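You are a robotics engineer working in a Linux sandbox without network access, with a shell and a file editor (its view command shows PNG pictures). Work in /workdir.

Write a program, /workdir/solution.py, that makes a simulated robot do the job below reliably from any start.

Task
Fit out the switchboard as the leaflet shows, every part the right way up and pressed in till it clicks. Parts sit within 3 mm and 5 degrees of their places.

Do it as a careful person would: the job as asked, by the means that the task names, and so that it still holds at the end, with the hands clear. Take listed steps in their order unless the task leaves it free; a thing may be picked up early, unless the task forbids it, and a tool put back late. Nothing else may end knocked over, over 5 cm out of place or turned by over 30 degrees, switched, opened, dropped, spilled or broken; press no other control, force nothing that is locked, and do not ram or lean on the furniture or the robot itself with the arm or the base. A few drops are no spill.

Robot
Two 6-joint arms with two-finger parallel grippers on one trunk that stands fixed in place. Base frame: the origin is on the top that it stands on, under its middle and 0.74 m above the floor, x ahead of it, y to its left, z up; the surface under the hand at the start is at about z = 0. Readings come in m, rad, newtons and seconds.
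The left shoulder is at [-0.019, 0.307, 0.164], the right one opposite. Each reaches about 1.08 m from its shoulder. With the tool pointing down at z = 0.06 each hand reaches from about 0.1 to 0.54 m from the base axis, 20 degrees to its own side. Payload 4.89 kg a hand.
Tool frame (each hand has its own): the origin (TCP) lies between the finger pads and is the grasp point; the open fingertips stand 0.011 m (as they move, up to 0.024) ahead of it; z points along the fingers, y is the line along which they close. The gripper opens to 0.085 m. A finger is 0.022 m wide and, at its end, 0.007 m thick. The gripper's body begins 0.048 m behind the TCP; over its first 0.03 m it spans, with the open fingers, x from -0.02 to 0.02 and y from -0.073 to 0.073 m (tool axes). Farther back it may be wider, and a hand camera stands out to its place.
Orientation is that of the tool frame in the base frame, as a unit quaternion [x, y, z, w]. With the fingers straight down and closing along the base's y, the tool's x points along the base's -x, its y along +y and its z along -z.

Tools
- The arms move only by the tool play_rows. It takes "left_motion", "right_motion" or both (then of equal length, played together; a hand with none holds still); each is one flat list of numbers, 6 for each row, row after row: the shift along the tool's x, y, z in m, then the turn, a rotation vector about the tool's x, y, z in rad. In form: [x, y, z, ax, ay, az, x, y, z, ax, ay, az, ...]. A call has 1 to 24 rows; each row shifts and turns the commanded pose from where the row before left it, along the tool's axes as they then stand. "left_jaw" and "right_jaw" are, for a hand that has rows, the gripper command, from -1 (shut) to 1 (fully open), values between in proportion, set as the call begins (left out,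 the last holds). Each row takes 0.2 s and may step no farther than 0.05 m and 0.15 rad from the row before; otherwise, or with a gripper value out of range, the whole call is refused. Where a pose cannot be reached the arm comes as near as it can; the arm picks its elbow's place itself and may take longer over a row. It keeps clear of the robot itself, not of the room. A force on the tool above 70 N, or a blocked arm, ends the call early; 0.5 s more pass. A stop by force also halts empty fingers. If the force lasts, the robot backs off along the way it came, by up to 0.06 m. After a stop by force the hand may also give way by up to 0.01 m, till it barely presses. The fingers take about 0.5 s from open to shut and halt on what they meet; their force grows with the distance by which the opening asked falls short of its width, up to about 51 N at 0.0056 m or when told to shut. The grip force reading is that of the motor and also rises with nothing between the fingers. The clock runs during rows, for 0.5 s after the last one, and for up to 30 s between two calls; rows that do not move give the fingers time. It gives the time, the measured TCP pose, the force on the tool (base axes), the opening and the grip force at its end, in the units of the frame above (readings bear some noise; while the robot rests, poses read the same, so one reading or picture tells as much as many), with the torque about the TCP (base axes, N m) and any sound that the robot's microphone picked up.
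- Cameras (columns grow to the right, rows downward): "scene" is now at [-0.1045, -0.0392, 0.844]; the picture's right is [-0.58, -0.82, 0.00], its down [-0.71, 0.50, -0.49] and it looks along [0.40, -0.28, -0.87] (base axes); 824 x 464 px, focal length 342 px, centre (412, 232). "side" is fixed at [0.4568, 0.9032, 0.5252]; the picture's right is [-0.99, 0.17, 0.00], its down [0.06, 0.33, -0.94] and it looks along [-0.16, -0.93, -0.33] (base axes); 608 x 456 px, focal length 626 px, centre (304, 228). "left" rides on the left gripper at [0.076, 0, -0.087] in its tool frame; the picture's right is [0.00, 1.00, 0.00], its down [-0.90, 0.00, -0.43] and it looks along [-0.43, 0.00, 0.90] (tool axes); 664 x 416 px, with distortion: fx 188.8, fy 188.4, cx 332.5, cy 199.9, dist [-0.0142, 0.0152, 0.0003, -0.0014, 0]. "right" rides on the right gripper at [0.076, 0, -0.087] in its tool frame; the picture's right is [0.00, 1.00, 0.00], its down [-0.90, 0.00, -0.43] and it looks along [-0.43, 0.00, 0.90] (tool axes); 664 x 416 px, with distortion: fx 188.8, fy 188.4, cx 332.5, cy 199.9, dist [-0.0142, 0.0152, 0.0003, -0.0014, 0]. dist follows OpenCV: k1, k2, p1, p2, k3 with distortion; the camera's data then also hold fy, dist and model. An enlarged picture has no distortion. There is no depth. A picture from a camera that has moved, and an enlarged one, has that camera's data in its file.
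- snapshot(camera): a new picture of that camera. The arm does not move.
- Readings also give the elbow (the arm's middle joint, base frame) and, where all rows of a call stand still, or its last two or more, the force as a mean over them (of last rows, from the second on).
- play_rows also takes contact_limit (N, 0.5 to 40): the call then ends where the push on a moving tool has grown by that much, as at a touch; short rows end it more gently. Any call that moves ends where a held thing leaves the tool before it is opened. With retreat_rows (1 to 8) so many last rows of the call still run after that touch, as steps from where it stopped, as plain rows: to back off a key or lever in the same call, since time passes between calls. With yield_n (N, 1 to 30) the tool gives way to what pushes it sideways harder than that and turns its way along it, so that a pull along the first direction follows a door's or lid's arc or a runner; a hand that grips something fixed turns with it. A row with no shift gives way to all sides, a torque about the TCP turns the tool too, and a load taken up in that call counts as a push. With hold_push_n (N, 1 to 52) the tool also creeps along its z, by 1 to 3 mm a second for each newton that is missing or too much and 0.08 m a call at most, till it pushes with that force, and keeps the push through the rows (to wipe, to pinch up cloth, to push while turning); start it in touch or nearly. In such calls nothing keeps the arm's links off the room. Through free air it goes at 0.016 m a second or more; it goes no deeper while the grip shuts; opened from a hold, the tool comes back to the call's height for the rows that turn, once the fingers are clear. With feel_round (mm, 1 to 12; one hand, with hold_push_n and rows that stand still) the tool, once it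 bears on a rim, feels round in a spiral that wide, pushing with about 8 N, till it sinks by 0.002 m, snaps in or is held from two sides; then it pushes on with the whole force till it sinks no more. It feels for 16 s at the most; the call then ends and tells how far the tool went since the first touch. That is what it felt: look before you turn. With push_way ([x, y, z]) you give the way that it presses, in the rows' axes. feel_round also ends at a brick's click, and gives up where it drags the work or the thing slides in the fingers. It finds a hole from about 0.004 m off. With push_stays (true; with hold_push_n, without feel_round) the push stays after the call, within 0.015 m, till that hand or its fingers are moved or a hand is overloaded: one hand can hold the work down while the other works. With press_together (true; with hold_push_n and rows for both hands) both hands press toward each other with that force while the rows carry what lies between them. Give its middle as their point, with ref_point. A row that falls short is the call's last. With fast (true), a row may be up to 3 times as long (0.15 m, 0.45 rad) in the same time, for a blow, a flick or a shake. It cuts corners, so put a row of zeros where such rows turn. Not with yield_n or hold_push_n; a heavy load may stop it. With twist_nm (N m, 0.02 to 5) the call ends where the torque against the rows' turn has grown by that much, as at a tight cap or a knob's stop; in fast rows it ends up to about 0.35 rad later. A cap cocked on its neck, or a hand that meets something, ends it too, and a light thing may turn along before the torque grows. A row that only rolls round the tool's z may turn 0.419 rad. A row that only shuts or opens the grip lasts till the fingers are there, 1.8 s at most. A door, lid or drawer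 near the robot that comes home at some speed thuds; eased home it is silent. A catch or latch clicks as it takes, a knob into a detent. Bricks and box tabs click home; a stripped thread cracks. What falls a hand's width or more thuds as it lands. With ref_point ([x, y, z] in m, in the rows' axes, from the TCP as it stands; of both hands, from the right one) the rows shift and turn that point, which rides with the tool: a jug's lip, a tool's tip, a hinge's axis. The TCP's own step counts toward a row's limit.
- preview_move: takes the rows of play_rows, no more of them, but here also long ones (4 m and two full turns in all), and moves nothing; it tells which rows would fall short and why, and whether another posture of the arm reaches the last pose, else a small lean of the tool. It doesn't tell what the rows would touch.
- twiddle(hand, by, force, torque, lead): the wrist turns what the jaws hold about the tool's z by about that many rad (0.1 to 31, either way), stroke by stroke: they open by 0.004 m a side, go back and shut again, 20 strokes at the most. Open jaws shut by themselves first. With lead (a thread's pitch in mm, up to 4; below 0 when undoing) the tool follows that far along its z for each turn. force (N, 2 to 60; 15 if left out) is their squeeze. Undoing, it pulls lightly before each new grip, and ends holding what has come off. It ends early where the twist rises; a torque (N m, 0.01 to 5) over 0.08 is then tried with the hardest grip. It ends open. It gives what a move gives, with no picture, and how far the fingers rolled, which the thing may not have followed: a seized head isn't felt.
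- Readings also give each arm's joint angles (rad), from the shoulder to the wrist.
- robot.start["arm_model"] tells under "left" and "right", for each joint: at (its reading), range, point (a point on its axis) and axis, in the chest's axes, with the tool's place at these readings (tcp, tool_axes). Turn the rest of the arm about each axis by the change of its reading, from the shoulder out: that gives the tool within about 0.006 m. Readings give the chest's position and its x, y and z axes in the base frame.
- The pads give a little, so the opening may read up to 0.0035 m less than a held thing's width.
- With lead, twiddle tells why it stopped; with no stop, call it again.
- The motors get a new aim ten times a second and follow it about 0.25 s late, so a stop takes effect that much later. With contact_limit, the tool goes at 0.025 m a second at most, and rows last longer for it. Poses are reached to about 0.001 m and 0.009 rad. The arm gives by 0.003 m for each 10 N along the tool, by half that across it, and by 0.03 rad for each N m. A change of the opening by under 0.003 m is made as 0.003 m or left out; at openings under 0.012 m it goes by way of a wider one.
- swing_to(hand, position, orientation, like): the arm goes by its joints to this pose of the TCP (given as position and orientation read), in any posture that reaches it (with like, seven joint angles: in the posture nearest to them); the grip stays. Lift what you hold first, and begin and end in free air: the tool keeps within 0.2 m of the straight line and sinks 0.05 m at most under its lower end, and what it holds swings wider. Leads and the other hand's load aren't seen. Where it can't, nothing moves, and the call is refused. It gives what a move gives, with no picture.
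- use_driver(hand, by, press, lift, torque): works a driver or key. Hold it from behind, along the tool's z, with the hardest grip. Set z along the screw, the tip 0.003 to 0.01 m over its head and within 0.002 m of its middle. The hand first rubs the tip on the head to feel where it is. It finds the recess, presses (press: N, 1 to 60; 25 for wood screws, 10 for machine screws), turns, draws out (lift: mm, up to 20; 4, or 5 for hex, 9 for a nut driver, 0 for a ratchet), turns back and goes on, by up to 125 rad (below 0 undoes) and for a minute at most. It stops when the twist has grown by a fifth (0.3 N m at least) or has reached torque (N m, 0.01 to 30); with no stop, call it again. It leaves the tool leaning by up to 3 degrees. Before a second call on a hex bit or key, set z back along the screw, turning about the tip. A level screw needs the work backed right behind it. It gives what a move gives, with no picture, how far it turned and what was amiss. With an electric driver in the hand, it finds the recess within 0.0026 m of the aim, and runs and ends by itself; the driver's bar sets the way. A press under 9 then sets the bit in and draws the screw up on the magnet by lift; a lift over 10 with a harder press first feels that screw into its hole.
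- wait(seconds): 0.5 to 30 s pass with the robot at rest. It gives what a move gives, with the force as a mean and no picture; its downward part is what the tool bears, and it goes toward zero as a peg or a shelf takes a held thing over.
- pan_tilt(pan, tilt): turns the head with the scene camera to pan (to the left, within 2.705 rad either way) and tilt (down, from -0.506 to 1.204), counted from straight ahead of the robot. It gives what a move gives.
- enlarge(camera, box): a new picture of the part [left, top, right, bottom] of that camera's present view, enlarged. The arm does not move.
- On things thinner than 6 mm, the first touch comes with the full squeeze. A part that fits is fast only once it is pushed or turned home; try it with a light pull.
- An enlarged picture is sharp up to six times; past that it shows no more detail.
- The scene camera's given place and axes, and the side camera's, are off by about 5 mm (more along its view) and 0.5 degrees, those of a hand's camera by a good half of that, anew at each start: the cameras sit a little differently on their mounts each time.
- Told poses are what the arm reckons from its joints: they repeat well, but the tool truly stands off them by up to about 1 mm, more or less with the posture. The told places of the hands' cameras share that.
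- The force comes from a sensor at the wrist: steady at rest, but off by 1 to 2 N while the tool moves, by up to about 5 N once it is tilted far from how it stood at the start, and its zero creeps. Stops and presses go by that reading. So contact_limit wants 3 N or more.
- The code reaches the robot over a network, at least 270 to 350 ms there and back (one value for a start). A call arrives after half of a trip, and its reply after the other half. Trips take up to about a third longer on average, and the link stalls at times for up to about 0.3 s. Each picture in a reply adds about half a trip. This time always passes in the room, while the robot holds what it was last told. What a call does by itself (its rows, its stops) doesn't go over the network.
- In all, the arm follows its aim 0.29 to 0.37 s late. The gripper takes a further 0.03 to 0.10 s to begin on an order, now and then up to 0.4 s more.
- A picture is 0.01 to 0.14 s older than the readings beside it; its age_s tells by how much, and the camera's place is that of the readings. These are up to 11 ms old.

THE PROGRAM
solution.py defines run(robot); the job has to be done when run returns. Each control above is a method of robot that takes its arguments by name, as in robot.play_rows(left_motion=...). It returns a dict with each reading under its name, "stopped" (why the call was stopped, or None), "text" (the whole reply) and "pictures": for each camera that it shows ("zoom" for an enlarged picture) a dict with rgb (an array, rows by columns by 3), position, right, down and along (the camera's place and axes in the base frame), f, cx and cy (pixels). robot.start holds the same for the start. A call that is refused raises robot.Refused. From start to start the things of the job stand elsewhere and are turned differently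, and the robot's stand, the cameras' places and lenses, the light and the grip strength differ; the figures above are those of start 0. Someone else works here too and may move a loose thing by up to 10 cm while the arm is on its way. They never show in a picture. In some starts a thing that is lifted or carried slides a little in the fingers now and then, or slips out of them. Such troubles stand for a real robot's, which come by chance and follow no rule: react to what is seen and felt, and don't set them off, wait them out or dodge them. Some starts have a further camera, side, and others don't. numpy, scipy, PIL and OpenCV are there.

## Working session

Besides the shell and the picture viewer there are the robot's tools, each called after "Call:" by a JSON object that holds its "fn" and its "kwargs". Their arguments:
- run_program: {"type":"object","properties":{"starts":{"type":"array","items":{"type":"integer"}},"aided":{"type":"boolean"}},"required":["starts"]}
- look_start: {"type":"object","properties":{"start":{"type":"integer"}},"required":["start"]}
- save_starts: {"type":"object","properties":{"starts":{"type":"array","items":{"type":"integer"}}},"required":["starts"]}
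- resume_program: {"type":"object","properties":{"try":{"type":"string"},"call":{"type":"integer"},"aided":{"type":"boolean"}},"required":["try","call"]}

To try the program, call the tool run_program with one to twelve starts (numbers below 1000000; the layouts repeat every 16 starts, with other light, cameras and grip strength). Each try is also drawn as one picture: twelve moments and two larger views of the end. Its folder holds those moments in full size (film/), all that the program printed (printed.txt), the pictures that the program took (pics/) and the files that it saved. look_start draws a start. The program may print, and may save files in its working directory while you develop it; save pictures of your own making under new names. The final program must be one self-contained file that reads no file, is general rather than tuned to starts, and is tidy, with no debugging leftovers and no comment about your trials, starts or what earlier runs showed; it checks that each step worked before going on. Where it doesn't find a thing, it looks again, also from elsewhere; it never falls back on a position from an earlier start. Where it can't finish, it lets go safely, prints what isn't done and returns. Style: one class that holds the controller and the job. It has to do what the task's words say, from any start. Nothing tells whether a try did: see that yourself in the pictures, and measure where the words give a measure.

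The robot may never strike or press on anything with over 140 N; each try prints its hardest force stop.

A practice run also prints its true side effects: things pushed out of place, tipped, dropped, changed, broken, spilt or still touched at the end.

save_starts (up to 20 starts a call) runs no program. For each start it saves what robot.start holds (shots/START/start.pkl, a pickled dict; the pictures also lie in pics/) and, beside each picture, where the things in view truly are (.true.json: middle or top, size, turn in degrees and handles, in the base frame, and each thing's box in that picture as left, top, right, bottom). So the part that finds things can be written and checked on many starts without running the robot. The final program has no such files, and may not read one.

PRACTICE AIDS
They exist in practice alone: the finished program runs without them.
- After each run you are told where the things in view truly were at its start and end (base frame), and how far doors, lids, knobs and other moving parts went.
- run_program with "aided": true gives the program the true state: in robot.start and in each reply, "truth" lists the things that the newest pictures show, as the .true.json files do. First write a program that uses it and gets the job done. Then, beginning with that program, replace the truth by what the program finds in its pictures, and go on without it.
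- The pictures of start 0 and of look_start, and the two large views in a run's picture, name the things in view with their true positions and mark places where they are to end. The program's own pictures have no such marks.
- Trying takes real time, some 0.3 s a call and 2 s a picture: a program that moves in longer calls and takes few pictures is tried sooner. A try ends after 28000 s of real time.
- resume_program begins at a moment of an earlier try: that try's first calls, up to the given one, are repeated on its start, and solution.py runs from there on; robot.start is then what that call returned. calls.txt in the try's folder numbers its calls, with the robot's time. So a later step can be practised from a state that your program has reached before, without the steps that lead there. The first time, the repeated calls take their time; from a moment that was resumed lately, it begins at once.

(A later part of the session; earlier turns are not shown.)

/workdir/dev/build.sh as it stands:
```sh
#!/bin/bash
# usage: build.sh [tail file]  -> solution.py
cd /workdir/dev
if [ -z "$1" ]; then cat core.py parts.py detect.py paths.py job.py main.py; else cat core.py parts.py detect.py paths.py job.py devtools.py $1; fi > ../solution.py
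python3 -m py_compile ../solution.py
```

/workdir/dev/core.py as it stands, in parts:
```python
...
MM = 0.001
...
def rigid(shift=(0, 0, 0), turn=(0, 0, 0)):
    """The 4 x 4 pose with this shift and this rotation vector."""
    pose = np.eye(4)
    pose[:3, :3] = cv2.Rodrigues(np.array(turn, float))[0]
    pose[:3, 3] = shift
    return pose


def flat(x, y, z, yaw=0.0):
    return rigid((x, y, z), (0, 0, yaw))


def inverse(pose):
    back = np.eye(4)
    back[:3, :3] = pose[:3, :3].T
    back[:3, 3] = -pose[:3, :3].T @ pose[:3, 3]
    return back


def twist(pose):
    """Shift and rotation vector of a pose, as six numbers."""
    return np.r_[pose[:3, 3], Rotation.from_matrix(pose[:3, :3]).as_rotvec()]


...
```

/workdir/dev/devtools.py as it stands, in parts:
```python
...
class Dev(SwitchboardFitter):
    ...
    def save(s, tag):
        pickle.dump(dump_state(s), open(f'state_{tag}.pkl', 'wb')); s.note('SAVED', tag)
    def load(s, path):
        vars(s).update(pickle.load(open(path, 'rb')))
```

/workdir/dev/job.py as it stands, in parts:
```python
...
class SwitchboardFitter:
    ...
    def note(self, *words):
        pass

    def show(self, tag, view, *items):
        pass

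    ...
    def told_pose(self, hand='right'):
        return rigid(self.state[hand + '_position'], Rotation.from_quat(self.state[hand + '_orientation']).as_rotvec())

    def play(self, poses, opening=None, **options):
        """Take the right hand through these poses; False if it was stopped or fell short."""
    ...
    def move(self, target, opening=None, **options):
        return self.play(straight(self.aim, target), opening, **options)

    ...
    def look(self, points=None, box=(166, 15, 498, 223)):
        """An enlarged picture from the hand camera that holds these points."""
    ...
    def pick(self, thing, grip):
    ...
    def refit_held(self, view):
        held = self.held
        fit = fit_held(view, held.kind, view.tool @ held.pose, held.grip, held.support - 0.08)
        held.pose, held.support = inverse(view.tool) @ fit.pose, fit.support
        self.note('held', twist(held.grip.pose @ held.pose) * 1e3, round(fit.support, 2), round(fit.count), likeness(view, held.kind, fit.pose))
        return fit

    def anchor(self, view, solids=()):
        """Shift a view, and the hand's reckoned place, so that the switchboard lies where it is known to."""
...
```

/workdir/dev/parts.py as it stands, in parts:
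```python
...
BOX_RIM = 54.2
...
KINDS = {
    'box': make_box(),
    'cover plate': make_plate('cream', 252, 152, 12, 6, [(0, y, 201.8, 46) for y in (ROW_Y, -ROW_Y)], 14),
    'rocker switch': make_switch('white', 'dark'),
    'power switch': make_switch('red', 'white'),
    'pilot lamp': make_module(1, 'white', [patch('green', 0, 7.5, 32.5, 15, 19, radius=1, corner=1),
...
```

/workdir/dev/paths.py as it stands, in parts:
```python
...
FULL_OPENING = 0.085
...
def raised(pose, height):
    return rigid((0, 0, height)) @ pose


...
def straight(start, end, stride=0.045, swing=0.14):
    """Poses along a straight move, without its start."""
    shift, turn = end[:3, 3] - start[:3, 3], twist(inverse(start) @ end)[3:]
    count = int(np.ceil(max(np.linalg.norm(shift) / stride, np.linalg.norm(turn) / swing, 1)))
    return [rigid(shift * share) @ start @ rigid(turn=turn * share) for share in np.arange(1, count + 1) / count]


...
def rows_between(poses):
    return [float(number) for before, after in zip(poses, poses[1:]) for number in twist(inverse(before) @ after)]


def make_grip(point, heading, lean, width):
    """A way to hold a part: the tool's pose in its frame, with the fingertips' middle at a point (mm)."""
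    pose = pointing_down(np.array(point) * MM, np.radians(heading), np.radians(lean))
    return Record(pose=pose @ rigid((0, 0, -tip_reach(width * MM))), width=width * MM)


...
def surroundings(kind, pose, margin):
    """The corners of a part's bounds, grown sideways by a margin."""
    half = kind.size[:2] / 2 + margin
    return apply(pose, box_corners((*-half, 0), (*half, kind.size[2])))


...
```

```bash
cd /workdir; cat dev/job.py dev/devtools.py dev/e1.py dev/sv.py dev/lib.py dev/kin.py
```

```text
# ------------------------------------------------------------------ the job

TRAVEL_HEIGHT = 0.14
SURVEY_LINE = (-0.88, -0.66, -0.44, -0.22, 0.0)
LEFT_PARK = (0.35, 0.38, 0.42)


class SwitchboardFitter:
    def __init__(self, robot):
        self.robot = robot
        self.state = robot.start
        self.aim = self.told_pose()
        self.mount = TOLD_MOUNT
        self.lens = Record(f=188.8, cx=332.5, cy=199.9)
        self.tint = self.box = self.held = None
        self.things = []
        self.fitted = []

    def note(self, *words):
        pass

    def show(self, tag, view, *items):
        pass

    # ---- moving

    def told_pose(self, hand='right'):
        return rigid(self.state[hand + '_position'], Rotation.from_quat(self.state[hand + '_orientation']).as_rotvec())

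    def play(self, poses, opening=None, **options):
        """Take the right hand through these poses; False if it was stopped or fell short."""
        before = poses[-2] if len(poses) > 1 else self.aim
        last_step = poses[-1][:3, 3] - before[:3, 3]
        if not options and np.linalg.norm(last_step) > 8 * MM:
            poses = [*poses[:-1], rigid(-4 * MM * unit(last_step)) @ poses[-1], poses[-1]]
        if opening is not None:
            options['right_jaw'] = float(np.clip(2 * opening / FULL_OPENING - 1, -1, 1))
        for first in range(0, len(poses), 24):
            batch = poses[first:first + 24]
            self.state = self.robot.play_rows(right_motion=rows_between([self.aim, *batch]), **options)
            miss = twist(inverse(batch[-1]) @ self.told_pose())
            self.note('play', len(batch), options, 'miss', miss * 1e3, 'F', self.state['right_ft_force'], 'open', self.state['right_opening'], self.state['text'].split('head pan')[-1].partition('\n')[2].replace('\n', ' | '), {k: v for k, v in self.state.items() if 'sound' in k or 'heard' in k})
            if self.state['stopped'] or np.linalg.norm(miss[:3]) > 2 * MM or np.linalg.norm(miss[3:]) > 0.02:
                self.aim = self.told_pose()
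                return False
            self.aim = batch[-1]
        return True

    def move(self, target, opening=None, **options):
        return self.play(straight(self.aim, target), opening, **options)

    def travel(self, target, opening=None):
        return self.play(route(self.aim, target, TRAVEL_HEIGHT), opening)

    def set_jaws(self, opening):
        self.play([self.aim], opening)

    def park_left(self):
        start = self.told_pose('left')
        up = raised(start, LEFT_PARK[2] - start[2, 3])
        poses = [start, *straight(start, up), *straight(up, rigid(LEFT_PARK - up[:3, 3]) @ up)]
        for first in range(0, len(poses) - 1, 24):
            self.state = self.robot.play_rows(left_motion=rows_between(poses[first:first + 25]))

    def in_reach(self, *stops):
        """Whether the arm can travel to each of these poses in turn."""
        poses = [self.aim]
        for stop in stops:
            way = route(poses[-1], stop, TRAVEL_HEIGHT)
            poses += way[::-int(np.ceil(len(way) / (24 // len(stops))))][::-1]
        text = self.robot.preview_move(right_motion=rows_between(poses))['text']
        self.note('preview', text[:150])
        return 'short' not in text

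    # ---- looking

    def look(self, points=None, box=(166, 15, 498, 223)):
        """An enlarged picture from the hand camera that holds these points."""
        if points is not None:
            pixels = project(Record(pose=self.aim @ self.mount, f=self.lens.f, centre=(self.lens.cx, self.lens.cy)), points)
            low, high = np.maximum(pixels.min(0), (90, 0)), np.minimum(pixels.max(0), (574, 330))
            half = np.array([1.6, 1]) * max((high - low)[0] / 3.2, (high - low)[1] / 2, 40)
            middle = np.clip((low + high) / 2, half, (664, 416) - half)
            box = np.r_[middle - half, middle + half]
        picture = self.robot.enlarge(camera='right', box=[int(round(edge)) for edge in box])['pictures']['zoom']
        axes = Rotation.from_matrix(np.c_[picture['right'], picture['down'], picture['along']])
        tool = rigid(picture['position'], axes.as_rotvec()) @ inverse(TOLD_MOUNT)
        tool[:3, 3] = (tool[:3, 3] + self.state['right_position']) / 2
        self.aim = tool
        return Record(image=cv2.GaussianBlur(picture['rgb'].astype(np.float32), (0, 0), 0.8), f=picture['f'],
                      centre=np.array([picture['cx'], picture['cy']]), tool=tool, pose=tool @ self.mount,
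                      solids=[(tool, finger_boxes(self.state['right_opening']))])

    def sweep(self):
        views = []
        line = SURVEY_LINE if self.aim[1, 3] < ARM_BASE[1] else SURVEY_LINE[::-1]
        for y in line:
            self.travel(pointing_down((0.3, y, 0.3), np.pi / 2), FULL_OPENING)
            views.append(self.look())
        return views

    def set_up(self):
        self.park_left()
        self.move(raised(self.aim, max(0.34 - self.aim[2, 3], 0.01)))
        views = self.sweep()
        self.tint = table_tint(views)
        box = find_things(views, self.tint, ['box'])[0].pose
        box = box @ flat(0, 0, 0, np.pi * (box[0, 1] < 0))
        close = [view for view in views if abs(view.tool[1, 3] - box[1, 3]) < 0.2]
        for heading, lean, offset, height in ((270, 0, (0.04, 0.02), 0.2), (180, 25, (0.03, 0), 0.19), (90, 0, (0.04, -0.02), 0.17)):
            self.travel(pointing_down((*(box[:2, 3] + offset), height), np.radians(heading), np.radians(lean)))
            close.append(self.look(surroundings(KINDS['box'], box, 25 * MM)))
        self.mount, self.box, state = solve_mount(close, box, self.mount)
        self.note('mount', state[:11] * 1e3, state[11:] * 1e3, 'box', twist(self.box) * 1e3)
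        for view in close:
            self.show('box', view, (KINDS['box'], self.box))
        for view in views:
            view.pose = view.tool @ self.mount
        self.things = find_things(views, self.tint, list(KINDS))
        for thing in self.things:
            self.note('found', thing.name, thing.pose[:3, 3] * 1e3, round(np.degrees(yaw_of(thing.pose))), round(thing.merit, 2), np.array(thing.detail))

    # ---- handling

    def pick(self, thing, grip):
        kind = KINDS[thing.name]
        opening = grip.width + 12 * MM
        self.travel(raised(thing.pose @ grip.pose, 0.05), opening)
        view = self.look(surroundings(kind, thing.pose, 15 * MM))
        fit = fit_level([view], kind, thing.pose, 5 * MM, 0.08, lift=0.5 * MM)
        self.note('pick', thing.name, twist(inverse(thing.pose) @ fit.pose) * 1e3, fit.support, likeness(view, kind, fit.pose))
        self.show('pick', view, (kind, fit.pose))
        grasp = fit.pose @ grip.pose
        self.move(raised(grasp, 0.018))
        self.move(grasp, contact_limit=8)
        self.set_jaws(0)
        self.held = Record(name=thing.name, kind=kind, pose=inverse(grip.pose), grip=grip, support=0.8)
        self.things.remove(thing)
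        self.move(raised(self.aim, 0.05))
        self.refit_held(self.look(surroundings(kind, self.aim @ self.held.pose, 15 * MM)))

    def refit_held(self, view):
        held = self.held
        fit = fit_held(view, held.kind, view.tool @ held.pose, held.grip, held.support - 0.08)
        held.pose, held.support = inverse(view.tool) @ fit.pose, fit.support
        self.note('held', twist(held.grip.pose @ held.pose) * 1e3, round(fit.support, 2), round(fit.count), likeness(view, held.kind, fit.pose))
        return fit

    def anchor(self, view, solids=()):
        """Shift a view, and the hand's reckoned place, so that the switchboard lies where it is known to."""
        board = assembly(self.fitted)
        fit = refine_pose([view], board, self.box, [0.6 * MM] * 3 + [1e-4] * 3, solids, (1.2, 0.9, 0.6, 0.4))
        back = rigid(self.box[:3, 3] - fit.pose[:3, 3])
        self.note('anchor', back[:3, 3] * 1e3, round(fit.support, 2), round(fit.count))
        view.pose, view.tool = back @ view.pose, back @ view.tool
        view.solids = [(back @ pose, boxes) for pose, boxes in view.solids]
        self.aim = view.tool

    def align(self, goal, clearance):
        """Hang the held part over its goal, and correct until the picture agrees."""
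        held, hover = self.held, raised(goal, clearance)
        self.travel(hover @ inverse(held.pose))
        for _ in range(4):
            view = self.look(np.vstack([surroundings(held.kind, pose, 22 * MM) for pose in (goal, hover)]))
            self.refit_held(view)
            self.anchor(view, [(view.tool @ held.pose, held.kind.inner)])
            self.show('align', view, (held.kind, view.tool @ held.pose), (assembly(self.fitted), self.box))
            error = twist(inverse(hover) @ view.tool @ held.pose)
            self.note('error', error * 1e3)
            if np.abs(error[:2]).max() < 1.5 * MM and np.abs(error[3:]).max() < 0.02:
                return True
            self.play([raised(self.aim, 4 * MM)] + straight(raised(self.aim, 4 * MM), raised(hover, 4 * MM) @ inverse(held.pose)) + [hover @ inverse(held.pose)])
        return False

    def press(self, point, force, heading=180, lean=12, opening=0.0):
        grip = make_grip((0, 0, 0), heading, lean, opening / MM)
        touch = rigid(point) @ raised(grip.pose, FINGER_WIDTH / 2 * np.sin(np.radians(abs(lean))))
        self.play(route(self.aim, raised(touch, 0.012), touch[2, 3] + 0.025), opening)
        self.move(raised(touch, -0.02), contact_limit=4)
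        self.note('touched', (self.aim[2, 3] - touch[2, 3]) * 1e3)
        self.play([self.aim] * 8, hold_push_n=force, push_way=[float(v) for v in self.aim[:3, :3].T @ -EZ])
        self.note('pressed', (self.aim[2, 3] - touch[2, 3]) * 1e3, self.state['right_ft_force'])
        self.move(raised(touch, 0.025))


import pickle, time, os
np.set_printoptions(precision=2, suppress=True, linewidth=250)
def dump_state(s):
    return {k: v for k, v in vars(s).items() if k not in ('robot', 'state', 'log', 'count')}
class Dev(SwitchboardFitter):
    def __init__(s, robot):
        s.log = open('log.txt', 'w'); s.count = 0; s.calls = 0
        class Counted:
            Refused = robot.Refused; start = robot.start
            def __getattr__(_, name):
                def call(**kw):
                    s.calls += 1
                    r = getattr(robot, name)(**kw)
                    if 'truth' in r: s.truth = r['truth']
                    return r
                return call
        super().__init__(Counted())
    def note(s, *w):
        print(f"[{s.calls} {s.state['time']:.0f}]", *[round(x, 2) if isinstance(x, float) and abs(x) > 0.2 else x for x in w], file=s.log, flush=True)
    def show(s, tag, view, *items):
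        s.count += 1
        raw = dict(vars(view)); raw['image'] = cv2.imencode('.png', np.clip(view.image, 0, 255).astype(np.uint8))[1]
        pickle.dump((raw, [(dict(vars(k)), p) for k, p in items]), open(f'v{s.calls:04d}_{s.count:03d}_{tag}.pkl', 'wb'))
    def save(s, tag):
        pickle.dump(dump_state(s), open(f'state_{tag}.pkl', 'wb')); s.note('SAVED', tag)
    def load(s, path):
        vars(s).update(pickle.load(open(path, 'rb')))
def run(robot):
    s = Dev(robot)
    s.set_up(); s.save('setup')
    frame = [t for t in s.things if t.name == 'grid frame'][0]
    s.pick(frame, make_grip((72, 0, 4), 180, 0, 21)); s.save('held')
    kind = KINDS['grid frame']
    seat = s.box @ flat(0, 0, (BOX_RIM - 10) * MM)
    s.align(seat, 0.018); s.save('hover')
    s.move(raised(seat, 0.013) @ inverse(s.held.pose))
    s.move(raised(seat, -0.003) @ inverse(s.held.pose), contact_limit=6)
    s.note('at', twist(inverse(seat) @ s.aim @ s.held.pose) * 1e3)
    v = s.look(surroundings(kind, seat, 15 * MM)); fit = s.refit_held(v); s.show('down', v, (kind, fit.pose))
    s.note('at', twist(inverse(seat) @ fit.pose) * 1e3)
    s.save('touch')
    s.set_jaws(0.033); s.move(raised(s.aim, 0.06))
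    def measure(pose):
        s.travel(pointing_down((*(s.box[:2, 3] + (0.01, -0.02)), 0.17), np.pi / 2))
        v = s.look(surroundings(kind, seat, 15 * MM))
        fit = refine_pose([v], kind, pose, [2e-3] * 3 + [.03] * 3, reaches=(3, 2, 1.5, 1, .7, .6)); s.show('free', v, (kind, fit.pose))
        s.note('free', twist(inverse(seat) @ fit.pose) * 1e3, fit.support, [t for t in s.truth if 'frame' in t['name']])
        return fit.pose
    p = measure(fit.pose); s.save('released')
    for f in (15, 35):
        s.press(apply(seat, (0, 0, 0.014)), f, lean=0)
        p = measure(p)
    s.save('pressed')
# show saved views: sv.py rundir cols scale pattern...
from lib import *
def render(f,over=True):
    raw,items=pickle.load(open(f,'rb'));v=Record(**raw);v.raw=cv2.imdecode(v.image,1);v.image=v.raw.astype(np.float32)
    img=np.clip((v.raw/max(np.percentile(v.raw,99.5),80))**0.75*255,0,255).astype(np.uint8)
    items=[(Record(**k),p) for k,p in items]
    if over:
      for k,p in items: img=draw(v,k,p,[(q,o.inner) for o,q in items if o is not k],img=img,k=1)
    cv2.putText(img,os.path.basename(f)[:-4],(4,14),0,.5,(255,255,0))
    return img
def vload(f):
    raw,items=pickle.load(open(f,'rb'));v=Record(**raw);v.raw=cv2.imdecode(v.image,1);v.image=v.raw.astype(np.float32)
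    return v,[(Record(**k),p) for k,p in items]
if __name__=='__main__':
    d=glob.glob(f'/workdir/runs/{sys.argv[1]}*')[0]
    fs=[f for p in sys.argv[4:] for f in sorted(glob.glob(f'{d}/v*{p}*.pkl'))]
    mont([render(f,not os.environ.get('RAW')) for f in fs],'/workdir/tmp/a.png',int(sys.argv[2]),float(sys.argv[3]));print(len(fs))
import sys,pickle,glob,os,time
sys.path.insert(0,'/workdir');sys.path.insert(0,'/workdir/dev')
from off import *
for _f in ('parts','detect','paths'): exec(compile(open(f'/workdir/dev/{_f}.py').read(),_f,'exec'))
def joints_for(p,R,flip):
    z=R[:,2];w=p-0.242*z-np.array([0.06,-0.42,0.163])
    j1=np.arctan2(w[1],w[0])-np.arcsin(min(1,0.134/np.hypot(w[0],w[1])))
    out=np.array([np.cos(j1),np.sin(j1),0]);lat=np.array([-np.sin(j1),np.cos(j1),0])
    link=np.cross(z,lat);link/=np.linalg.norm(link)
    if flip: link=-link
    e=w-0.1*link;rho,h=e@out,e[2];d=np.hypot(rho,h)
    j3=np.pi-np.arccos(np.clip((0.425**2+0.392**2-d*d)/(2*0.425*0.392),-1,1))
    j2=np.arctan2(rho,h)-np.arccos(np.clip((0.425**2+d*d-0.392**2)/(2*0.425*d),-1,1))
    j4=j2+j3+np.arctan2(link[2],link@out);j4=(j4+1.3)%(2*np.pi)-1.3
    j5=np.arccos(z@lat)*(-1 if flip else 1)
    j6=-np.arctan2(R[:,0]@np.cross(z,link),-R[:,0]@link)
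    return np.array([j1,j2,0,j3,j4,j5,j6])
```

View /workdir/start0/pics/000_scene.png

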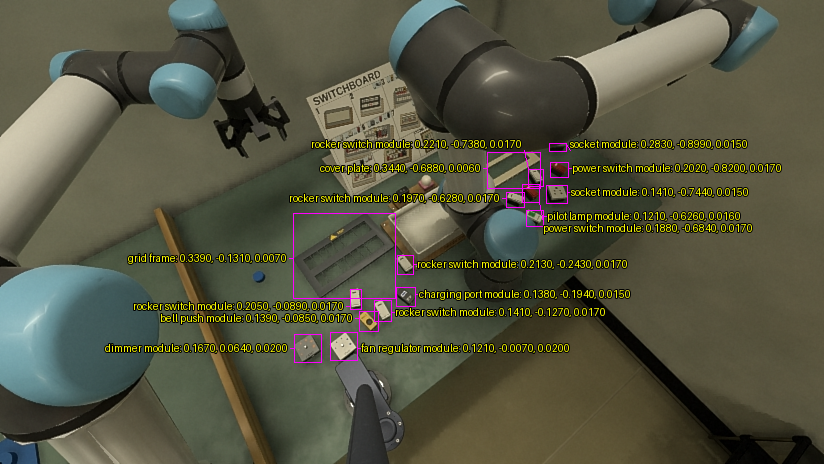

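```bash
cd /workdir; ls runs; ls runs/011*; ls runs/011*/film; cat runs/011*/calls.txt | cut -c1-150 | head -60; cat mont.py; cat dev/off.py | head -50
```

```text
002_start2
003_start2
004_start2
005_start2
006_start0
006_start1
006_start3
006_start4
006_start5
006_start7
006_start8
006_start9
007_start2
008_start2
009_start2
010_start2
011_start2
012_start2
calls.txt
film
film.png
log.txt
pics
printed.txt
solution.py
state_held.pkl
state_hover.pkl
state_pressed.pkl
state_released.pkl
state_setup.pkl
state_touch.pkl
v0019_001_box.pkl
v0019_002_box.pkl
v0019_003_box.pkl
v0019_004_box.pkl
v0019_005_box.pkl
v0021_006_pick.pkl
v0028_007_align.pkl
v0030_008_align.pkl
v0032_009_align.pkl
v0035_010_down.pkl
v0039_011_free.pkl
v0045_012_free.pkl
v0051_013_free.pkl
00_0s.png
01_5s.png
02_17s.png
03_27s.png
04_32s.png
05_58s.png
06_64s.png
07_74s.png
08_82s.png
09_90s.png
10_103s.png
11_104s.png
1 3.8 s play_rows
2 5.1 s play_rows
3 8.4 s play_rows
4 8.7 s enlarge
5 11.2 s play_rows
6 11.6 s enlarge
7 14.1 s play_rows
8 14.4 s enlarge
9 17.0 s play_rows
10 17.3 s enlarge
11 19.9 s play_rows
12 20.2 s enlarge
13 26.9 s play_rows
14 28.1 s play_rows
15 28.4 s enlarge
16 32.1 s play_rows
17 32.6 s enlarge
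18 36.3 s play_rows
19 36.6 s enlarge
20 52.7 s play_rows
21 53.1 s enlarge
22 54.8 s play_rows
23 56.5 s play_rows
24 57.9 s play_rows
25 59.5 s play_rows
26 59.8 s enlarge
27 63.8 s play_rows
28 64.1 s enlarge
29 66.4 s play_rows
30 66.7 s enlarge
31 68.6 s play_rows
32 69.0 s enlarge
33 70.4 s play_rows
34 71.8 s play_rows
35 72.1 s enlarge
36 74.1 s play_rows
37 75.8 s play_rows
38 77.7 s play_rows
39 78.0 s enlarge
40 82.0 s play_rows
41 83.5 s play_rows
42 85.0 s play_rows
43 86.4 s play_rows
44 90.0 s play_rows
45 90.3 s enlarge
46 94.3 s play_rows
47 95.9 s play_rows
48 98.4 s play_rows
49 99.8 s play_rows
50 103.3 s play_rows
51 103.6 s enlarge
import sys
from PIL import Image
def mont(files,out,cols=2,scale=1.0):
    ims=[Image.open(f).convert('RGB') if isinstance(f,str) else Image.fromarray(f) for f in files]
    ims=[i.resize((int(i.width*scale),int(i.height*scale)),Image.LANCZOS) for i in ims]
    w=max(i.width for i in ims);h=max(i.height for i in ims)
    rows=(len(ims)+cols-1)//cols
    M=Image.new('RGB',(w*cols,h*rows))
    for k,i in enumerate(ims): M.paste(i,((k%cols)*w,(k//cols)*h))
    M.save(out)
if __name__=='__main__':
    mont(sys.argv[4:],sys.argv[1],int(sys.argv[2]),float(sys.argv[3]))
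import pickle,sys,glob,os
sys.path.insert(0,'/workdir/dev');sys.path.insert(0,'/workdir')
from core import *
from mont import mont
np.set_printoptions(precision=2,suppress=True,linewidth=170)
M0=np.eye(4);M0[:3,:3]=np.c_[[0,1,0],[-np.cos(np.radians(25.5)),0,-np.sin(np.radians(25.5))],[-np.sin(np.radians(25.5)),0,np.cos(np.radians(25.5))]];M0[:3,3]=[0.0767,0,-0.087]
def load(f,M=M0):
    p=pickle.load(open(f,'rb'))
    C=np.eye(4);C[:3,:3]=Rotation.from_matrix(np.c_[p['right'],p['down'],p['along']]).as_matrix();C[:3,3]=p['position']
    tool=C@inverse(M0);tool[:3,3]=(tool[:3,3]+p['tool'][0])/2
    return Record(raw=p['rgb'],image=cv2.GaussianBlur(p['rgb'].astype(np.float32),(0,0),0.8),f=p['f'],centre=np.array([p['cx'],p['cy']]),tool=tool,pose=tool@M,solids=[],name=os.path.basename(f))
def draw(v,model,pose,solids=(),img=None,k=2,reach=0.5):
    if img is None:
        img=cv2.resize(np.clip((v.raw/255.)**0.7*255,0,255).astype(np.uint8),None,fx=k,fy=k,interpolation=cv2.INTER_CUBIC)
    s=match_edges(v,model,pose,solids,reach*MM)
    if len(s.points):
        e=edge_errors(v,s,pose)
        for p,st,w,ee in zip(s.pixels,s.stride,s.weight,e):
            a=((p-st*0.25+0.5)*k-0.5)*16;b=((p+st*0.25+0.5)*k-0.5)*16
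            cv2.line(img,tuple(a.astype(int)),tuple(b.astype(int)),(0,255,0) if w>0.2 and abs(ee)<0.25*MM else (255,0,255),1,cv2.LINE_AA,4)
    return img
I6=np.eye(6)
def planar(ext,step,aext,astep): return move_grid((I6[0],ext*MM,step*MM),(I6[1],ext*MM,step*MM),(I6[5],np.radians(aext),np.radians(astep)))
def mk(*e,inner=None): return Record(edges=np.vstack(e),inner=np.array(inner if inner else [block(0,0,0,0,-99,-99)]))
def gridded(v,pose,hw,hl,ppm,tick=5,off=(0,0),gain=0.6):
    raw=Record(**vars(v));raw.image=v.raw.astype(np.float32)
    im=rectify(raw,pose@flat(off[0]*MM,off[1]*MM,0),hw*MM,hl*MM,MM/ppm)
    im=np.ascontiguousarray((np.clip(im/max(np.percentile(im,99.5),60),0,1)**gain*255).astype(np.uint8))
    o=im.copy()
    for x in range(int(np.ceil((off[0]-hw)/tick))*tick,int(off[0]+hw)+1,tick):
        u=int(round((x-off[0]+hw)*ppm-.5));cv2.line(o,(u,0),(u,9999),(0,255,255),1)
    for y in range(int(np.ceil((off[1]-hl)/tick))*tick,int(off[1]+hl)+1,tick):
        u=int(round((hl-y+off[1])*ppm-.5));cv2.line(o,(0,u),(9999,u),(0,255,255),1)
    im=cv2.addWeighted(im,.7,o,.3,0)
    for x in range(int(np.ceil((off[0]-hw)/tick))*tick,int(off[0]+hw)+1,tick):
        if x%(2*tick)==0:cv2.putText(im,str(x),(int((x-off[0]+hw)*ppm)+1,10),0,.35,(255,0,255))
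    for y in range(int(np.ceil((off[1]-hl)/tick))*tick,int(off[1]+hl)+1,tick):
        if y%(2*tick)==0:cv2.putText(im,str(y),(0,int((hl-y+off[1])*ppm)-1),0,.35,(255,0,255))
    return im
def locate(v,m,x,y,a,ext=2.5,z=0,aext=1.5):
    T=search_pose(v,m,flat(x,y,z,np.radians(a)),(),planar(ext,0.2,aext,0.25))
    return refine_pose([v],m,T,[3e-3,3e-3,2e-4,.001,.001,.02]).pose
def side(T,axis,d):
    n=np.array(axis,float);P=np.eye(4);P[:3,:3]=np.c_[np.cross(EZ,n),EZ,n];P[:3,3]=n*d*MM;return T@P
def tri(obs):
    A=np.zeros((3,3));b=np.zeros(3)
    for v,px in obs:
        d=unit(v.pose[:3,:3]@np.r_[(np.array(px)-v.centre)/v.f,1]);P=np.eye(3)-np.outer(d,d);A+=P;b+=P@v.pose[:3,3]
    return np.linalg.solve(A,b)
def pfit(build,par,free,views,poses,groups,reaches=(1.5,1.0,0.6,0.45,0.4),solids=(),fixz=True,vs=0.25e-3):
```

View /workdir/runs/011_start2/film/06_64s.png

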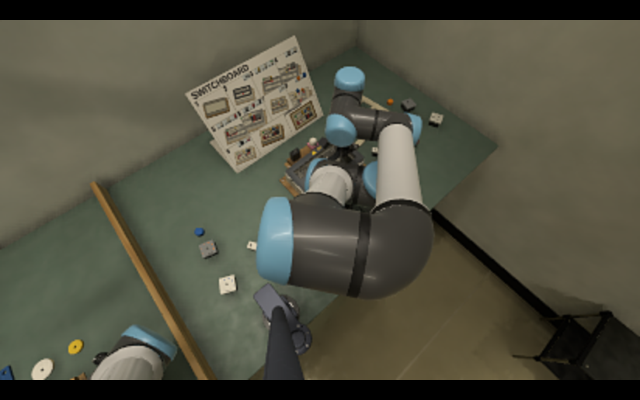

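```bash
cd /workdir; cat runs/011*/log.txt | cut -c1-260 | sed -n '9,12p;30,75p'; cat dev/probe1.py | head -30
```

```text
[16 32] play 13 {} miss [-0.16  0.05  0.37 -1.95 -0.73 -0.43] F [0.0, 0.0, -1.0] open 0.0851  {}
[18 36] play 13 {} miss [ 0.25 -0.11  0.1   2.83  0.    7.07] F [1.2, -0.8, 0.1] open 0.0851  {}
[19 36] mount [ 0.27  0.16 -0.57 -5.83  1.17  2.25  3.43  2.49  0.88  0.07 -1.85] [-0.03 -0.06 -0.04  0.01  0.18 -0.08 -0.08 -0.02  0.05  0.22 -0.02  0.23 -0.03 -2.64 -0.12] box [  272.5   -399.53     0.19     0.       0.   -1568.38]
[19 36] found grey socket [ 295.04 -874.61    0.04] -104 0.76 [0.69 0.93 0.94]
[19 36] found orange knob [ 363.09 -841.95   -0.  ] -90 0.39 [0.65 0.49 0.7 ]
[19 36] found night light [ 382.6  -443.48   21.6 ] -91 0.32 [0.36 0.8  0.59]
[19 36] found grid frame [ 357.79 -116.28   -0.19] -82 0.3 [0.32 0.73 0.62]
[19 36] SAVED setup
[20 53] play 9 {'right_jaw': -0.22352941176470587} miss [ 0.78 -0.91 -0.2   2.41  5.84 -4.61] F [0.2, -0.1, 0.1] open 0.0333  {}
[21 53] pick grid frame [ 0.67 -0.51  0.17  0.    0.01 -0.71] 0.8 0.36
[22 55] play 2 {} miss [ 0.26  0.89  0.37  1.92 -6.96  3.13] F [0.0, -0.8, -0.4] open 0.0333  {}
[23 56] play 1 {'contact_limit': 8} miss [ 0.48  0.72  0.17  1.92 -6.96  3.13] F [0.4, 0.0, -0.8] open 0.0333  {}
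[24 58] play 1 {'right_jaw': -1.0} miss [ 0.48  0.72  0.07  1.92 -6.96  3.13] F [0.0, 0.0, 0.2] open 0.0207  {}
[25 60] play 3 {} miss [ 0.22  0.48  0.27  3.43 -8.27  5.96] F [1.8, -0.1, -1.3] open 0.0207  {}
[26 60] held [ 0.02 -0.49  0.61  2.14  8.87  4.62] 0.88 402 None
[26 60] SAVED held
[27 64] play 13 {} miss [ 0.57  1.21  0.5  -7.79 20.19 -5.02] F [0.1, 1.1, 1.6] open 0.0213  {}
[28 64] held [  1.91   0.55  -5.34  69.91 -77.81   3.11] 0.82 408 None
[28 64] anchor [0. 0. 0.] 0.0 0
[28 64] error [  1.05   1.82  -5.07  75.68 -66.95   3.65]
[29 66] play 3 {} miss [  0.28  -0.13   0.28   3.27 -20.9    7.24] F [0.4, 0.0, -0.7] open 0.0207  {}
[30 66] held [  1.95   0.54  -5.25  68.06 -76.48   4.09] 0.86 408 None
[30 66] anchor [0. 0. 0.] 0.0 0
[30 66] error [  0.75   0.02  -1.7   -5.65 -20.    -4.3 ]
[31 69] play 3 {} miss [ 0.11 -0.22  0.18  7.01  4.1  -4.38] F [0.7, -0.5, -1.7] open 0.0207  {}
[32 69] held [  1.94   0.5   -5.24  67.86 -76.79   4.12] 0.86 408 None
[32 69] anchor [0. 0. 0.] 0.0 0
[32 69] error [ 0.18 -1.04  0.21 -6.74  4.04  5.13]
[32 69] SAVED hover
[33 70] play 1 {} miss [ 0.46  0.42 -0.27 -5.83  2.67  3.65] F [-0.1, 0.0, -1.5] open 0.0207  {}
[34 72] play 1 {'contact_limit': 6} miss [  1.25  -0.07 -11.84  -3.     2.67   3.76] F [0.4, 0.3, -0.9] open 0.0213 stopped in row 1 (right hand): the force on the tool changed by as much as was asked; the commanded pose now lies on the row's line, as far alon
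[34 72] at [-0.41  1.11  9.05  2.71  2.39 -4.15]
[35 72] held [  1.93   0.91  -5.06 107.5  -79.52   7.36] 0.86 389 None
[35 72] at [-0.11  1.46  9.34 44.98  0.62 -1.91]
[35 72] SAVED touch
[36 74] play 1 {'right_jaw': -0.22352941176470587} miss [ 0.33  0.1  -0.11 -0.43 -1.02  2.07] F [0.0, 0.3, 0.1] open 0.0329  {}
[37 76] play 3 {} miss [ 0.44  0.29 -0.32 -0.43 -1.02  2.07] F [0.8, -0.1, -0.1] open 0.0329  {}
[38 78] play 4 {} miss [ 0.63  0.1   0.   -4.24 -1.41 -1.41] F [0.4, 0.3, -0.5] open 0.0329  {}
[39 78] free [-0.18  1.24  4.74 73.63  2.68 -2.12] 0.72 [{'name': 'grid frame', 'centre': [0.273, -0.4, 0.056], 'size': [0.24, 0.14, 0.014], 'yaw': -90.0, 'tilt': 4, 'foot_top_z': [0.045, 0.068]}]
[39 78] SAVED released
[40 82] play 14 {'right_jaw': -1.0} miss [-0.1  -0.17 -0.23  4.    4.    2.  ] F [-0.2, -0.4, 0.7] open 0.0  {}
[41 84] play 1 {'contact_limit': 4} miss [ -0.2    0.03 -25.43   4.     4.     2.  ] F [0.5, 0.2, 1.7] open 0.0 stopped in row 1 (right hand): the force on the tool changed by as much as was asked; the commanded pose now lies on the row's line, as far along as
[41 84] touched 5.43
[42 85] play 8 {'hold_push_n': 15, 'push_way': [-0.0039959640363237126, 0.004003963964324321, 0.9999840001439988]} miss [ 0.1  0.7 -0.  -4.  -4.   0. ] F [1.2, -0.6, 0.4] open 0.0 stops so far: 1, the hardest at 80 N | stopped in row 4 (right hand): the force 
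[42 85] pressed 5.43 [1.2, -0.6, 0.4]
[43 86] play 2 {} miss [-0.2  -0.57  0.57  2.    0.    2.  ] F [0.1, -0.1, -0.1] open 0.0 stops so far: 1, the hardest at 80 N {}
[44 90] play 13 {} miss [-0.17  0.5   0.5   0.   -2.83 -0.  ] F [0.3, -0.4, 0.1] open 0.0 stops so far: 1, the hardest at 80 N {}
[45 90] free [ 0.12  2.13  4.58 71.74  6.81 -9.78] 0.7 [{'name': 'grid frame', 'centre': [0.274, -0.4, 0.056], 'size': [0.24, 0.14, 0.014], 'yaw': -91.0, 'tilt': 4, 'foot_top_z': [0.044, 0.068]}]
[46 94] play 14 {'right_jaw': -1.0} miss [-0.3   0.83 -0.53 -2.   -2.    4.  ] F [0.0, -0.8, 0.1] open 0.0 stops so far: 1, the hardest at 80 N {}
[47 96] play 1 {'contact_limit': 4} miss [ -0.5    0.63 -25.33  -2.    -2.     4.  ] F [0.6, 0.6, 0.2] open 0.0 stops so far: 2, the hardest at 80 N | stopped in row 1 (right hand): the force on the tool passed its limit at 70 N (the readings are from after th
def rows_of(W):
    out=[]
    for (pa,Ra),(pb,Rb) in zip(W,W[1:]): out+=list(Ra.T@(pb-pa))+list(Rot.from_matrix(Ra.T@Rb).as_rotvec())
    return [float(v) for v in out]
def run(robot):
    x=X(robot);pl,Rl=x.pose('left');pr,Rr=x.pose()
    x.move([pl[0],pl[1],0.42],h='left');x.move([0.35,0.38,0.42],h='left')
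    x.move([pr[0],pr[1],0.36])
    f=open('log.txt','w')
    def q(): print('q',x.last['right_joint angles'],joints_for(*x.pose(),False),joints_for(*x.pose(),True),file=f)
    for p0,p,lean in (([0.36,-0.42,0.30],[0.36,-0.42,0.25],-0.5),([0.34,-0.42,0.25],[0.34,-0.42,0.20],-0.3),([0.30,-0.42,0.25],[0.28,-0.42,0.14],0)):
        R=Rot.from_rotvec([0,lean,0]).as_matrix()@down(np.radians(180));p=np.array(p)
        travel(x,p0,down(np.radians(180)));q()
        try:
            r=robot.swing_to(hand='right',position=[float(v) for v in p],orientation=[float(v) for v in Rot.from_matrix(R).as_quat()],like=[float(v) for v in joints_for(p,R,True)])
            x.last.update(r);print(r['stopped'],r['time'],r['text'][-100:],file=f);q()
            if r['right_joint angles'][5]<0:break
        except robot.Refused as e:
            print('refused',e,file=f)
    else: return
    x.move([0.30,-0.42,0.14],down(np.radians(180)));q()
    for psi in (90,180,270):
        R=down(np.radians(psi))
        for z in (0.04,0.075,0.12):
          for y in (-0.56,-0.5,-0.42,-0.34):
            W=[x.pose(),(np.array([0.30,y,z]),R)]+[(np.array([0.30-0.01*k,y,z]),R) for k in range(1,23)]
            t=robot.preview_move(right_motion=rows_of(W))['text']
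            print(psi,z,y,t[t.find('('):][:60],file=f)
```

```bash
cd /workdir/dev; python3 - <<'EOF'
s=open('job.py').read()
a=s.index('    def play(self');b=s.index('    def move(self')
s=s[:a]+'''    def play(self, poses, opening=None, **options):
        """Take the right hand through these poses; False if it was stopped or fell short."""
        if opening is not None:
            options['right_jaw'] = float(np.clip(2 * opening / FULL_OPENING - 1, -1, 1))
        for first in range(0, len(poses), 24):
            batch = poses[first:first + 24]
            self.state = self.robot.play_rows(right_motion=rows_between([self.aim, *batch]), **options)
            told, stopped = self.told_pose(), self.state['stopped'] or ''
            miss = twist(inverse(batch[-1]) @ told)
            self.note('play', len(batch), options, 'miss', miss * 1e3, 'F', self.state['right_ft_force'], 'open', self.state['right_opening'], self.state['text'].split('head pan')[-1].partition('\\n')[2].replace('\\n', ' | '))
            give = np.linalg.norm(self.state['right_ft_force']) * GIVE
            if "row's line" in stopped:
                self.aim = min(batch, key=lambda pose: np.linalg.norm(pose[:3, 3] - told[:3, 3])).copy()
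                self.aim[:3, 3] = told[:3, 3]
                return False
            if stopped or np.linalg.norm(miss[:3]) > 2.5 * MM + give or np.linalg.norm(miss[3:]) > 0.025 + 5 * give:
                self.aim = told
                return False
            self.aim = batch[-1]
        return True

    def shift(self, way, stride=0.045, **options):
        return self.play(straight(self.aim, rigid(way) @ self.aim, stride), **options)

'''+s[b:]
s=s.replace("TRAVEL_HEIGHT = 0.14\n","TRAVEL_HEIGHT = 0.14\nGIVE = 0.3 * MM\n")
s=s.replace("        self.aim = tool\n        return Record(image","""        if np.linalg.norm(twist(inverse(self.aim) @ tool)[3:]) > 0.012:
            self.aim = tool
        self.aim = rigid(tool[:3, 3] - self.aim[:3, 3]) @ self.aim
        return Record(image""")
s=s.replace("        self.aim = view.tool\n","        self.aim = back @ self.aim\n")
open('job.py','w').write(s)
EOF
cat > e3.py <<'EOF'
def run(robot):
    s = Dev(robot); s.load('/workdir/runs/011_start2/state_setup.pkl')
    frame = [t for t in s.things if t.name == 'grid frame'][0]
    s.pick(frame, make_grip((0, 25, 4), 270, 0, 23.9)); s.save('held')
    kind = KINDS['grid frame']
    seat = s.box @ flat(0, 0, (BOX_RIM - 10) * MM)
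    hover = raised(seat, 0.024)
    pose = s.aim @ s.held.pose
    beside = hover @ flat(-0.07, 0.012, 0)
    start = hover.copy(); start[1, 3] = pose[1, 3]
    s.move(raised(s.aim, hover[2, 3] - pose[2, 3]))
    s.move(start @ inverse(s.held.pose)); s.move(beside @ inverse(s.held.pose))
    def check(tag):
        v = s.look(np.vstack([surroundings(kind, seat, 15 * MM), surroundings(kind, s.aim @ s.held.pose, 10 * MM)]))
        s.refit_held(v); s.anchor(v, [(v.tool @ s.held.pose, kind.inner)])
        s.show(tag, v, (kind, v.tool @ s.held.pose), (KINDS['box'], s.box))
        s.note('at', twist(inverse(seat) @ v.tool @ s.held.pose) * 1e3)
        return v.tool @ s.held.pose
    for _ in range(3):
        p = check('beside')
        if np.abs(twist(inverse(seat) @ p)[3:] / (8, 5, 2.5)).max() < 1e-3: break
        goal = beside @ inverse(s.held.pose)
        s.play([goal @ rigid(turn=(0, 0, 0.03)), goal])
    s.save('beside')
    s.shift(hover[:3, 3] - p[:3, 3]); s.shift((0, 0, -0.012))
    p = check('over'); s.save('over')
    for _ in range(4):
        s.shift((0, 0, -0.004), 0.001, contact_limit=8)
        s.note('z', (s.told_pose() @ s.held.pose)[2, 3] - seat[2, 3], s.state['right_torque'])
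        if s.state['stopped']: break
    check('down'); s.save('down')
EOF
./build.sh e3.py
```

```text
(no output)
```

Call:
{"fn": "resume_program", "kwargs": {"try": "011_start2", "call": 19, "aided": true}}

```text
start 2: the program ran to its end; ended at 70 s after 24 calls; force stops 0; side effects: sb frame is still touched; picture: runs/013_start2/film.png
truly, at the start (base frame, m): grid frame middle [0.359, -0.117, 0.007], turned -82.0 degrees; pilot lamp module middle [0.089, -0.541, 0.016], turned -80.0 degrees; rocker switch module middle [0.2, -0.177, 0.017], turned -95.0 degrees; rocker switch module middle [0.15, -0.672, 0.017], turned -97.0 degrees; rocker switch module middle [0.225, -0.137, 0.017], turned -87.0 degrees; bell push module middle [0.142, -0.089, 0.017], turned -127.0 degrees; fan regulator module middle [0.165, 0.07, 0.02], turned -115.0 degrees; dimmer module middle [0.296, 0.058, 0.02], turned -104.0 degrees; power switch module middle [0.162, -0.745, 0.017], turned -63.0 degrees; socket module middle [0.172, -0.898, 0.015], turned -66.0 degrees; rocker switch module middle [0.212, -0.608, 0.017], turned -53.0 degrees; rocker switch module middle [0.208, -0.055, 0.017], turned -58.0 degrees; charging port module middle [0.137, -0.23, 0.015], turned -66.0 degrees; power switch module middle [0.214, -0.686, 0.017], turned -85.0 degrees; socket module middle [0.295, -0.876, 0.015], turned -105.0 degrees; cover plate middle [0.37, -0.667, 0.006], turned -82.0 degrees
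truly, at the end (base frame, m): grid frame middle [0.273, -0.4, 0.052], turned -90.0 degrees; pilot lamp module middle [0.089, -0.541, 0.016], turned -80.0 degrees; rocker switch module middle [0.2, -0.177, 0.017], turned -95.0 degrees; rocker switch module middle [0.15, -0.672, 0.017], turned -97.0 degrees; rocker switch module middle [0.225, -0.137, 0.017], turned -87.0 degrees; bell push module middle [0.142, -0.089, 0.017], turned -127.0 degrees; fan regulator module middle [0.165, 0.07, 0.02], turned -115.0 degrees; dimmer module middle [0.296, 0.058, 0.02], turned -104.0 degrees; power switch module middle [0.162, -0.745, 0.017], turned -63.0 degrees; socket module middle [0.172, -0.898, 0.015], turned -66.0 degrees; rocker switch module middle [0.212, -0.608, 0.017], turned -53.0 degrees; rocker switch module middle [0.208, -0.055, 0.017], turned -58.0 degrees; charging port module middle [0.137, -0.23, 0.015], turned -66.0 degrees; power switch module middle [0.214, -0.686, 0.017], turned -85.0 degrees; socket module middle [0.295, -0.876, 0.015], turned -105.0 degrees; cover plate middle [0.37, -0.667, 0.006], turned -82.0 degrees
```

```bash
cd /workdir; cat runs/013*/log.txt | cut -c1-240; python3 dev/sv.py 013 2 0.8 beside over down
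```

```text
[20 41] play 15 {'right_jaw': -0.1552941176470588} miss [ 0.23  0.73  0.16 -4.28  3.7  -2.23] F [-0.1, 0.1, 0.4] open 0.0365 
[21 41] pick grid frame [ 0.98 -0.31  0.32 -0.01  0.01 -0.77] 0.81 0.35
[22 43] play 1 {} miss [-0.52 -0.15  0.38 -4.26  3.7  -1.01] F [-0.3, -0.6, 0.0] open 0.0365 
[23 44] play 1 {'contact_limit': 8} miss [-0.09  0.32 -0.02 -4.26  3.7  -1.01] F [-0.2, -0.5, 0.0] open 0.0365 
[24 46] play 1 {'right_jaw': -1.0} miss [-0.09  0.32 -0.12 -4.12  1.7  -1.01] F [-0.6, -0.7, 0.7] open 0.0236 
[25 47] play 2 {} miss [-0.07  0.22  0.38 -0.41  5.98 -1.01] F [-0.1, 0.8, -0.8] open 0.0236 
[26 47] held [ 0.17  0.32 -0.27  1.46 -2.68 -0.84] 0.87 525 0.24
[26 47] SAVED held
[27 49] play 1 {} miss [-0.01  0.31 -0.58 -2.27  3.84 -1.01] F [-0.5, -0.5, -1.7] open 0.0236 
[28 50] play 2 {} miss [ 0.12 -0.27 -0.12 -3.32  2.53 -0.74] F [0.6, 0.5, -1.3] open 0.0236 
[29 52] play 5 {} miss [-0.15  0.13  0.28 -1.32  4.53 -2.74] F [0.2, -0.1, -2.0] open 0.0236 
[30 52] held [ 0.22  0.38 -0.24  1.85 -2.89  0.1 ] 0.88 525 -0.10194015103026192
[30 52] anchor [0.03 0.31 0.46] 0.95 80
[30 52] at [-70.18  12.1   24.61  -2.72   0.05   3.09]
[31 54] play 2 {} miss [-0.29  0.21 -0.06 -1.11  2.15 -3.68] F [0.0, 0.0, -0.8] open 0.0236 
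[32 54] held [ 0.22  0.36 -0.26  1.64 -2.67  0.58] 0.88 526 -0.10396245181587355
[32 54] anchor [0.06 0.23 0.05] 0.94 79
[32 54] at [-70.22  12.3   24.2   -1.68   0.6    3.21]
[33 56] play 2 {} miss [ 0.12 -0.39  0.77 -1.32  0.36 -4.17] F [0.4, 0.6, -1.1] open 0.0236 
[34 56] held [ 0.21  0.37 -0.25  1.56 -2.83  0.76] 0.88 526 -0.09954377531982737
[34 56] anchor [0.01 0.26 0.23] 0.96 80
[34 56] at [-69.51  11.77  23.65  -0.06   0.77   5.67]
[35 59] play 2 {} miss [-0.39  0.43  0.27 -1.17 -1.56  1.66] F [-1.2, 0.5, -1.6] open 0.0236 
[35 59] SAVED beside
[36 60] play 2 {} miss [-0.49 -0.14  0.71  0.83  0.44 -0.34] F [1.0, 0.2, -1.3] open 0.0236 
[37 61] play 1 {} miss [-0.19 -0.04  0.01  0.83  0.44 -0.34] F [-0.2, -0.3, -1.6] open 0.0236 
[38 61] held [ 0.23  0.3  -0.31  0.85 -3.11  0.34] 0.94 526 0.028707259267387205
[38 61] anchor [0. 0. 0.] 0.0 0
[38 61] at [-0.02  0.27 12.36 -1.57 -0.62  0.59]
[38 61] SAVED over
[39 64] play 5 {'contact_limit': 8} miss [-0.06  0.19  0.06  0.83  0.44 -0.34] F [0.3, 0.0, -1.3] open 0.0236 
[39 64] z 0.008294764773648204 [-0.01, 0.03, -0.01]
[40 66] play 5 {'contact_limit': 8} miss [-0.16  0.19  0.16  0.83  0.44 -0.34] F [0.2, -0.2, -0.3] open 0.0236 
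[40 66] z 0.004194764773648198 [0.02, 0.0, -0.01]
[41 68] play 5 {'contact_limit': 8} miss [-0.06 -0.01 -0.64 -3.17  0.44 -2.34] F [0.1, -1.3, -0.6] open 0.0236 
[41 68] z 0.0009940598989935795 [0.03, 0.04, 0.03]
[42 69] play 5 {'contact_limit': 8} miss [-0.15  0.   -4.64 -1.17  0.44 -2.34] F [-0.6, -0.6, 0.3] open 0.0236 stopped in row 3 (right hand): the force on the tool changed by as much as was asked; the commanded pose now lies on the row's li
[42 69] z 0.0009943308636180676 [0.13, 0.09, 0.04]
[43 69] held [ 0.22  0.35 -0.27  1.87 -1.81  1.54] 0.92 525 0.025154598993384
[43 69] anchor [ 0.21  0.   -0.04] 0.95 56
[43 69] at [0.13 0.53 1.02 0.21 2.5  2.83]
[43 69] SAVED down
5
```

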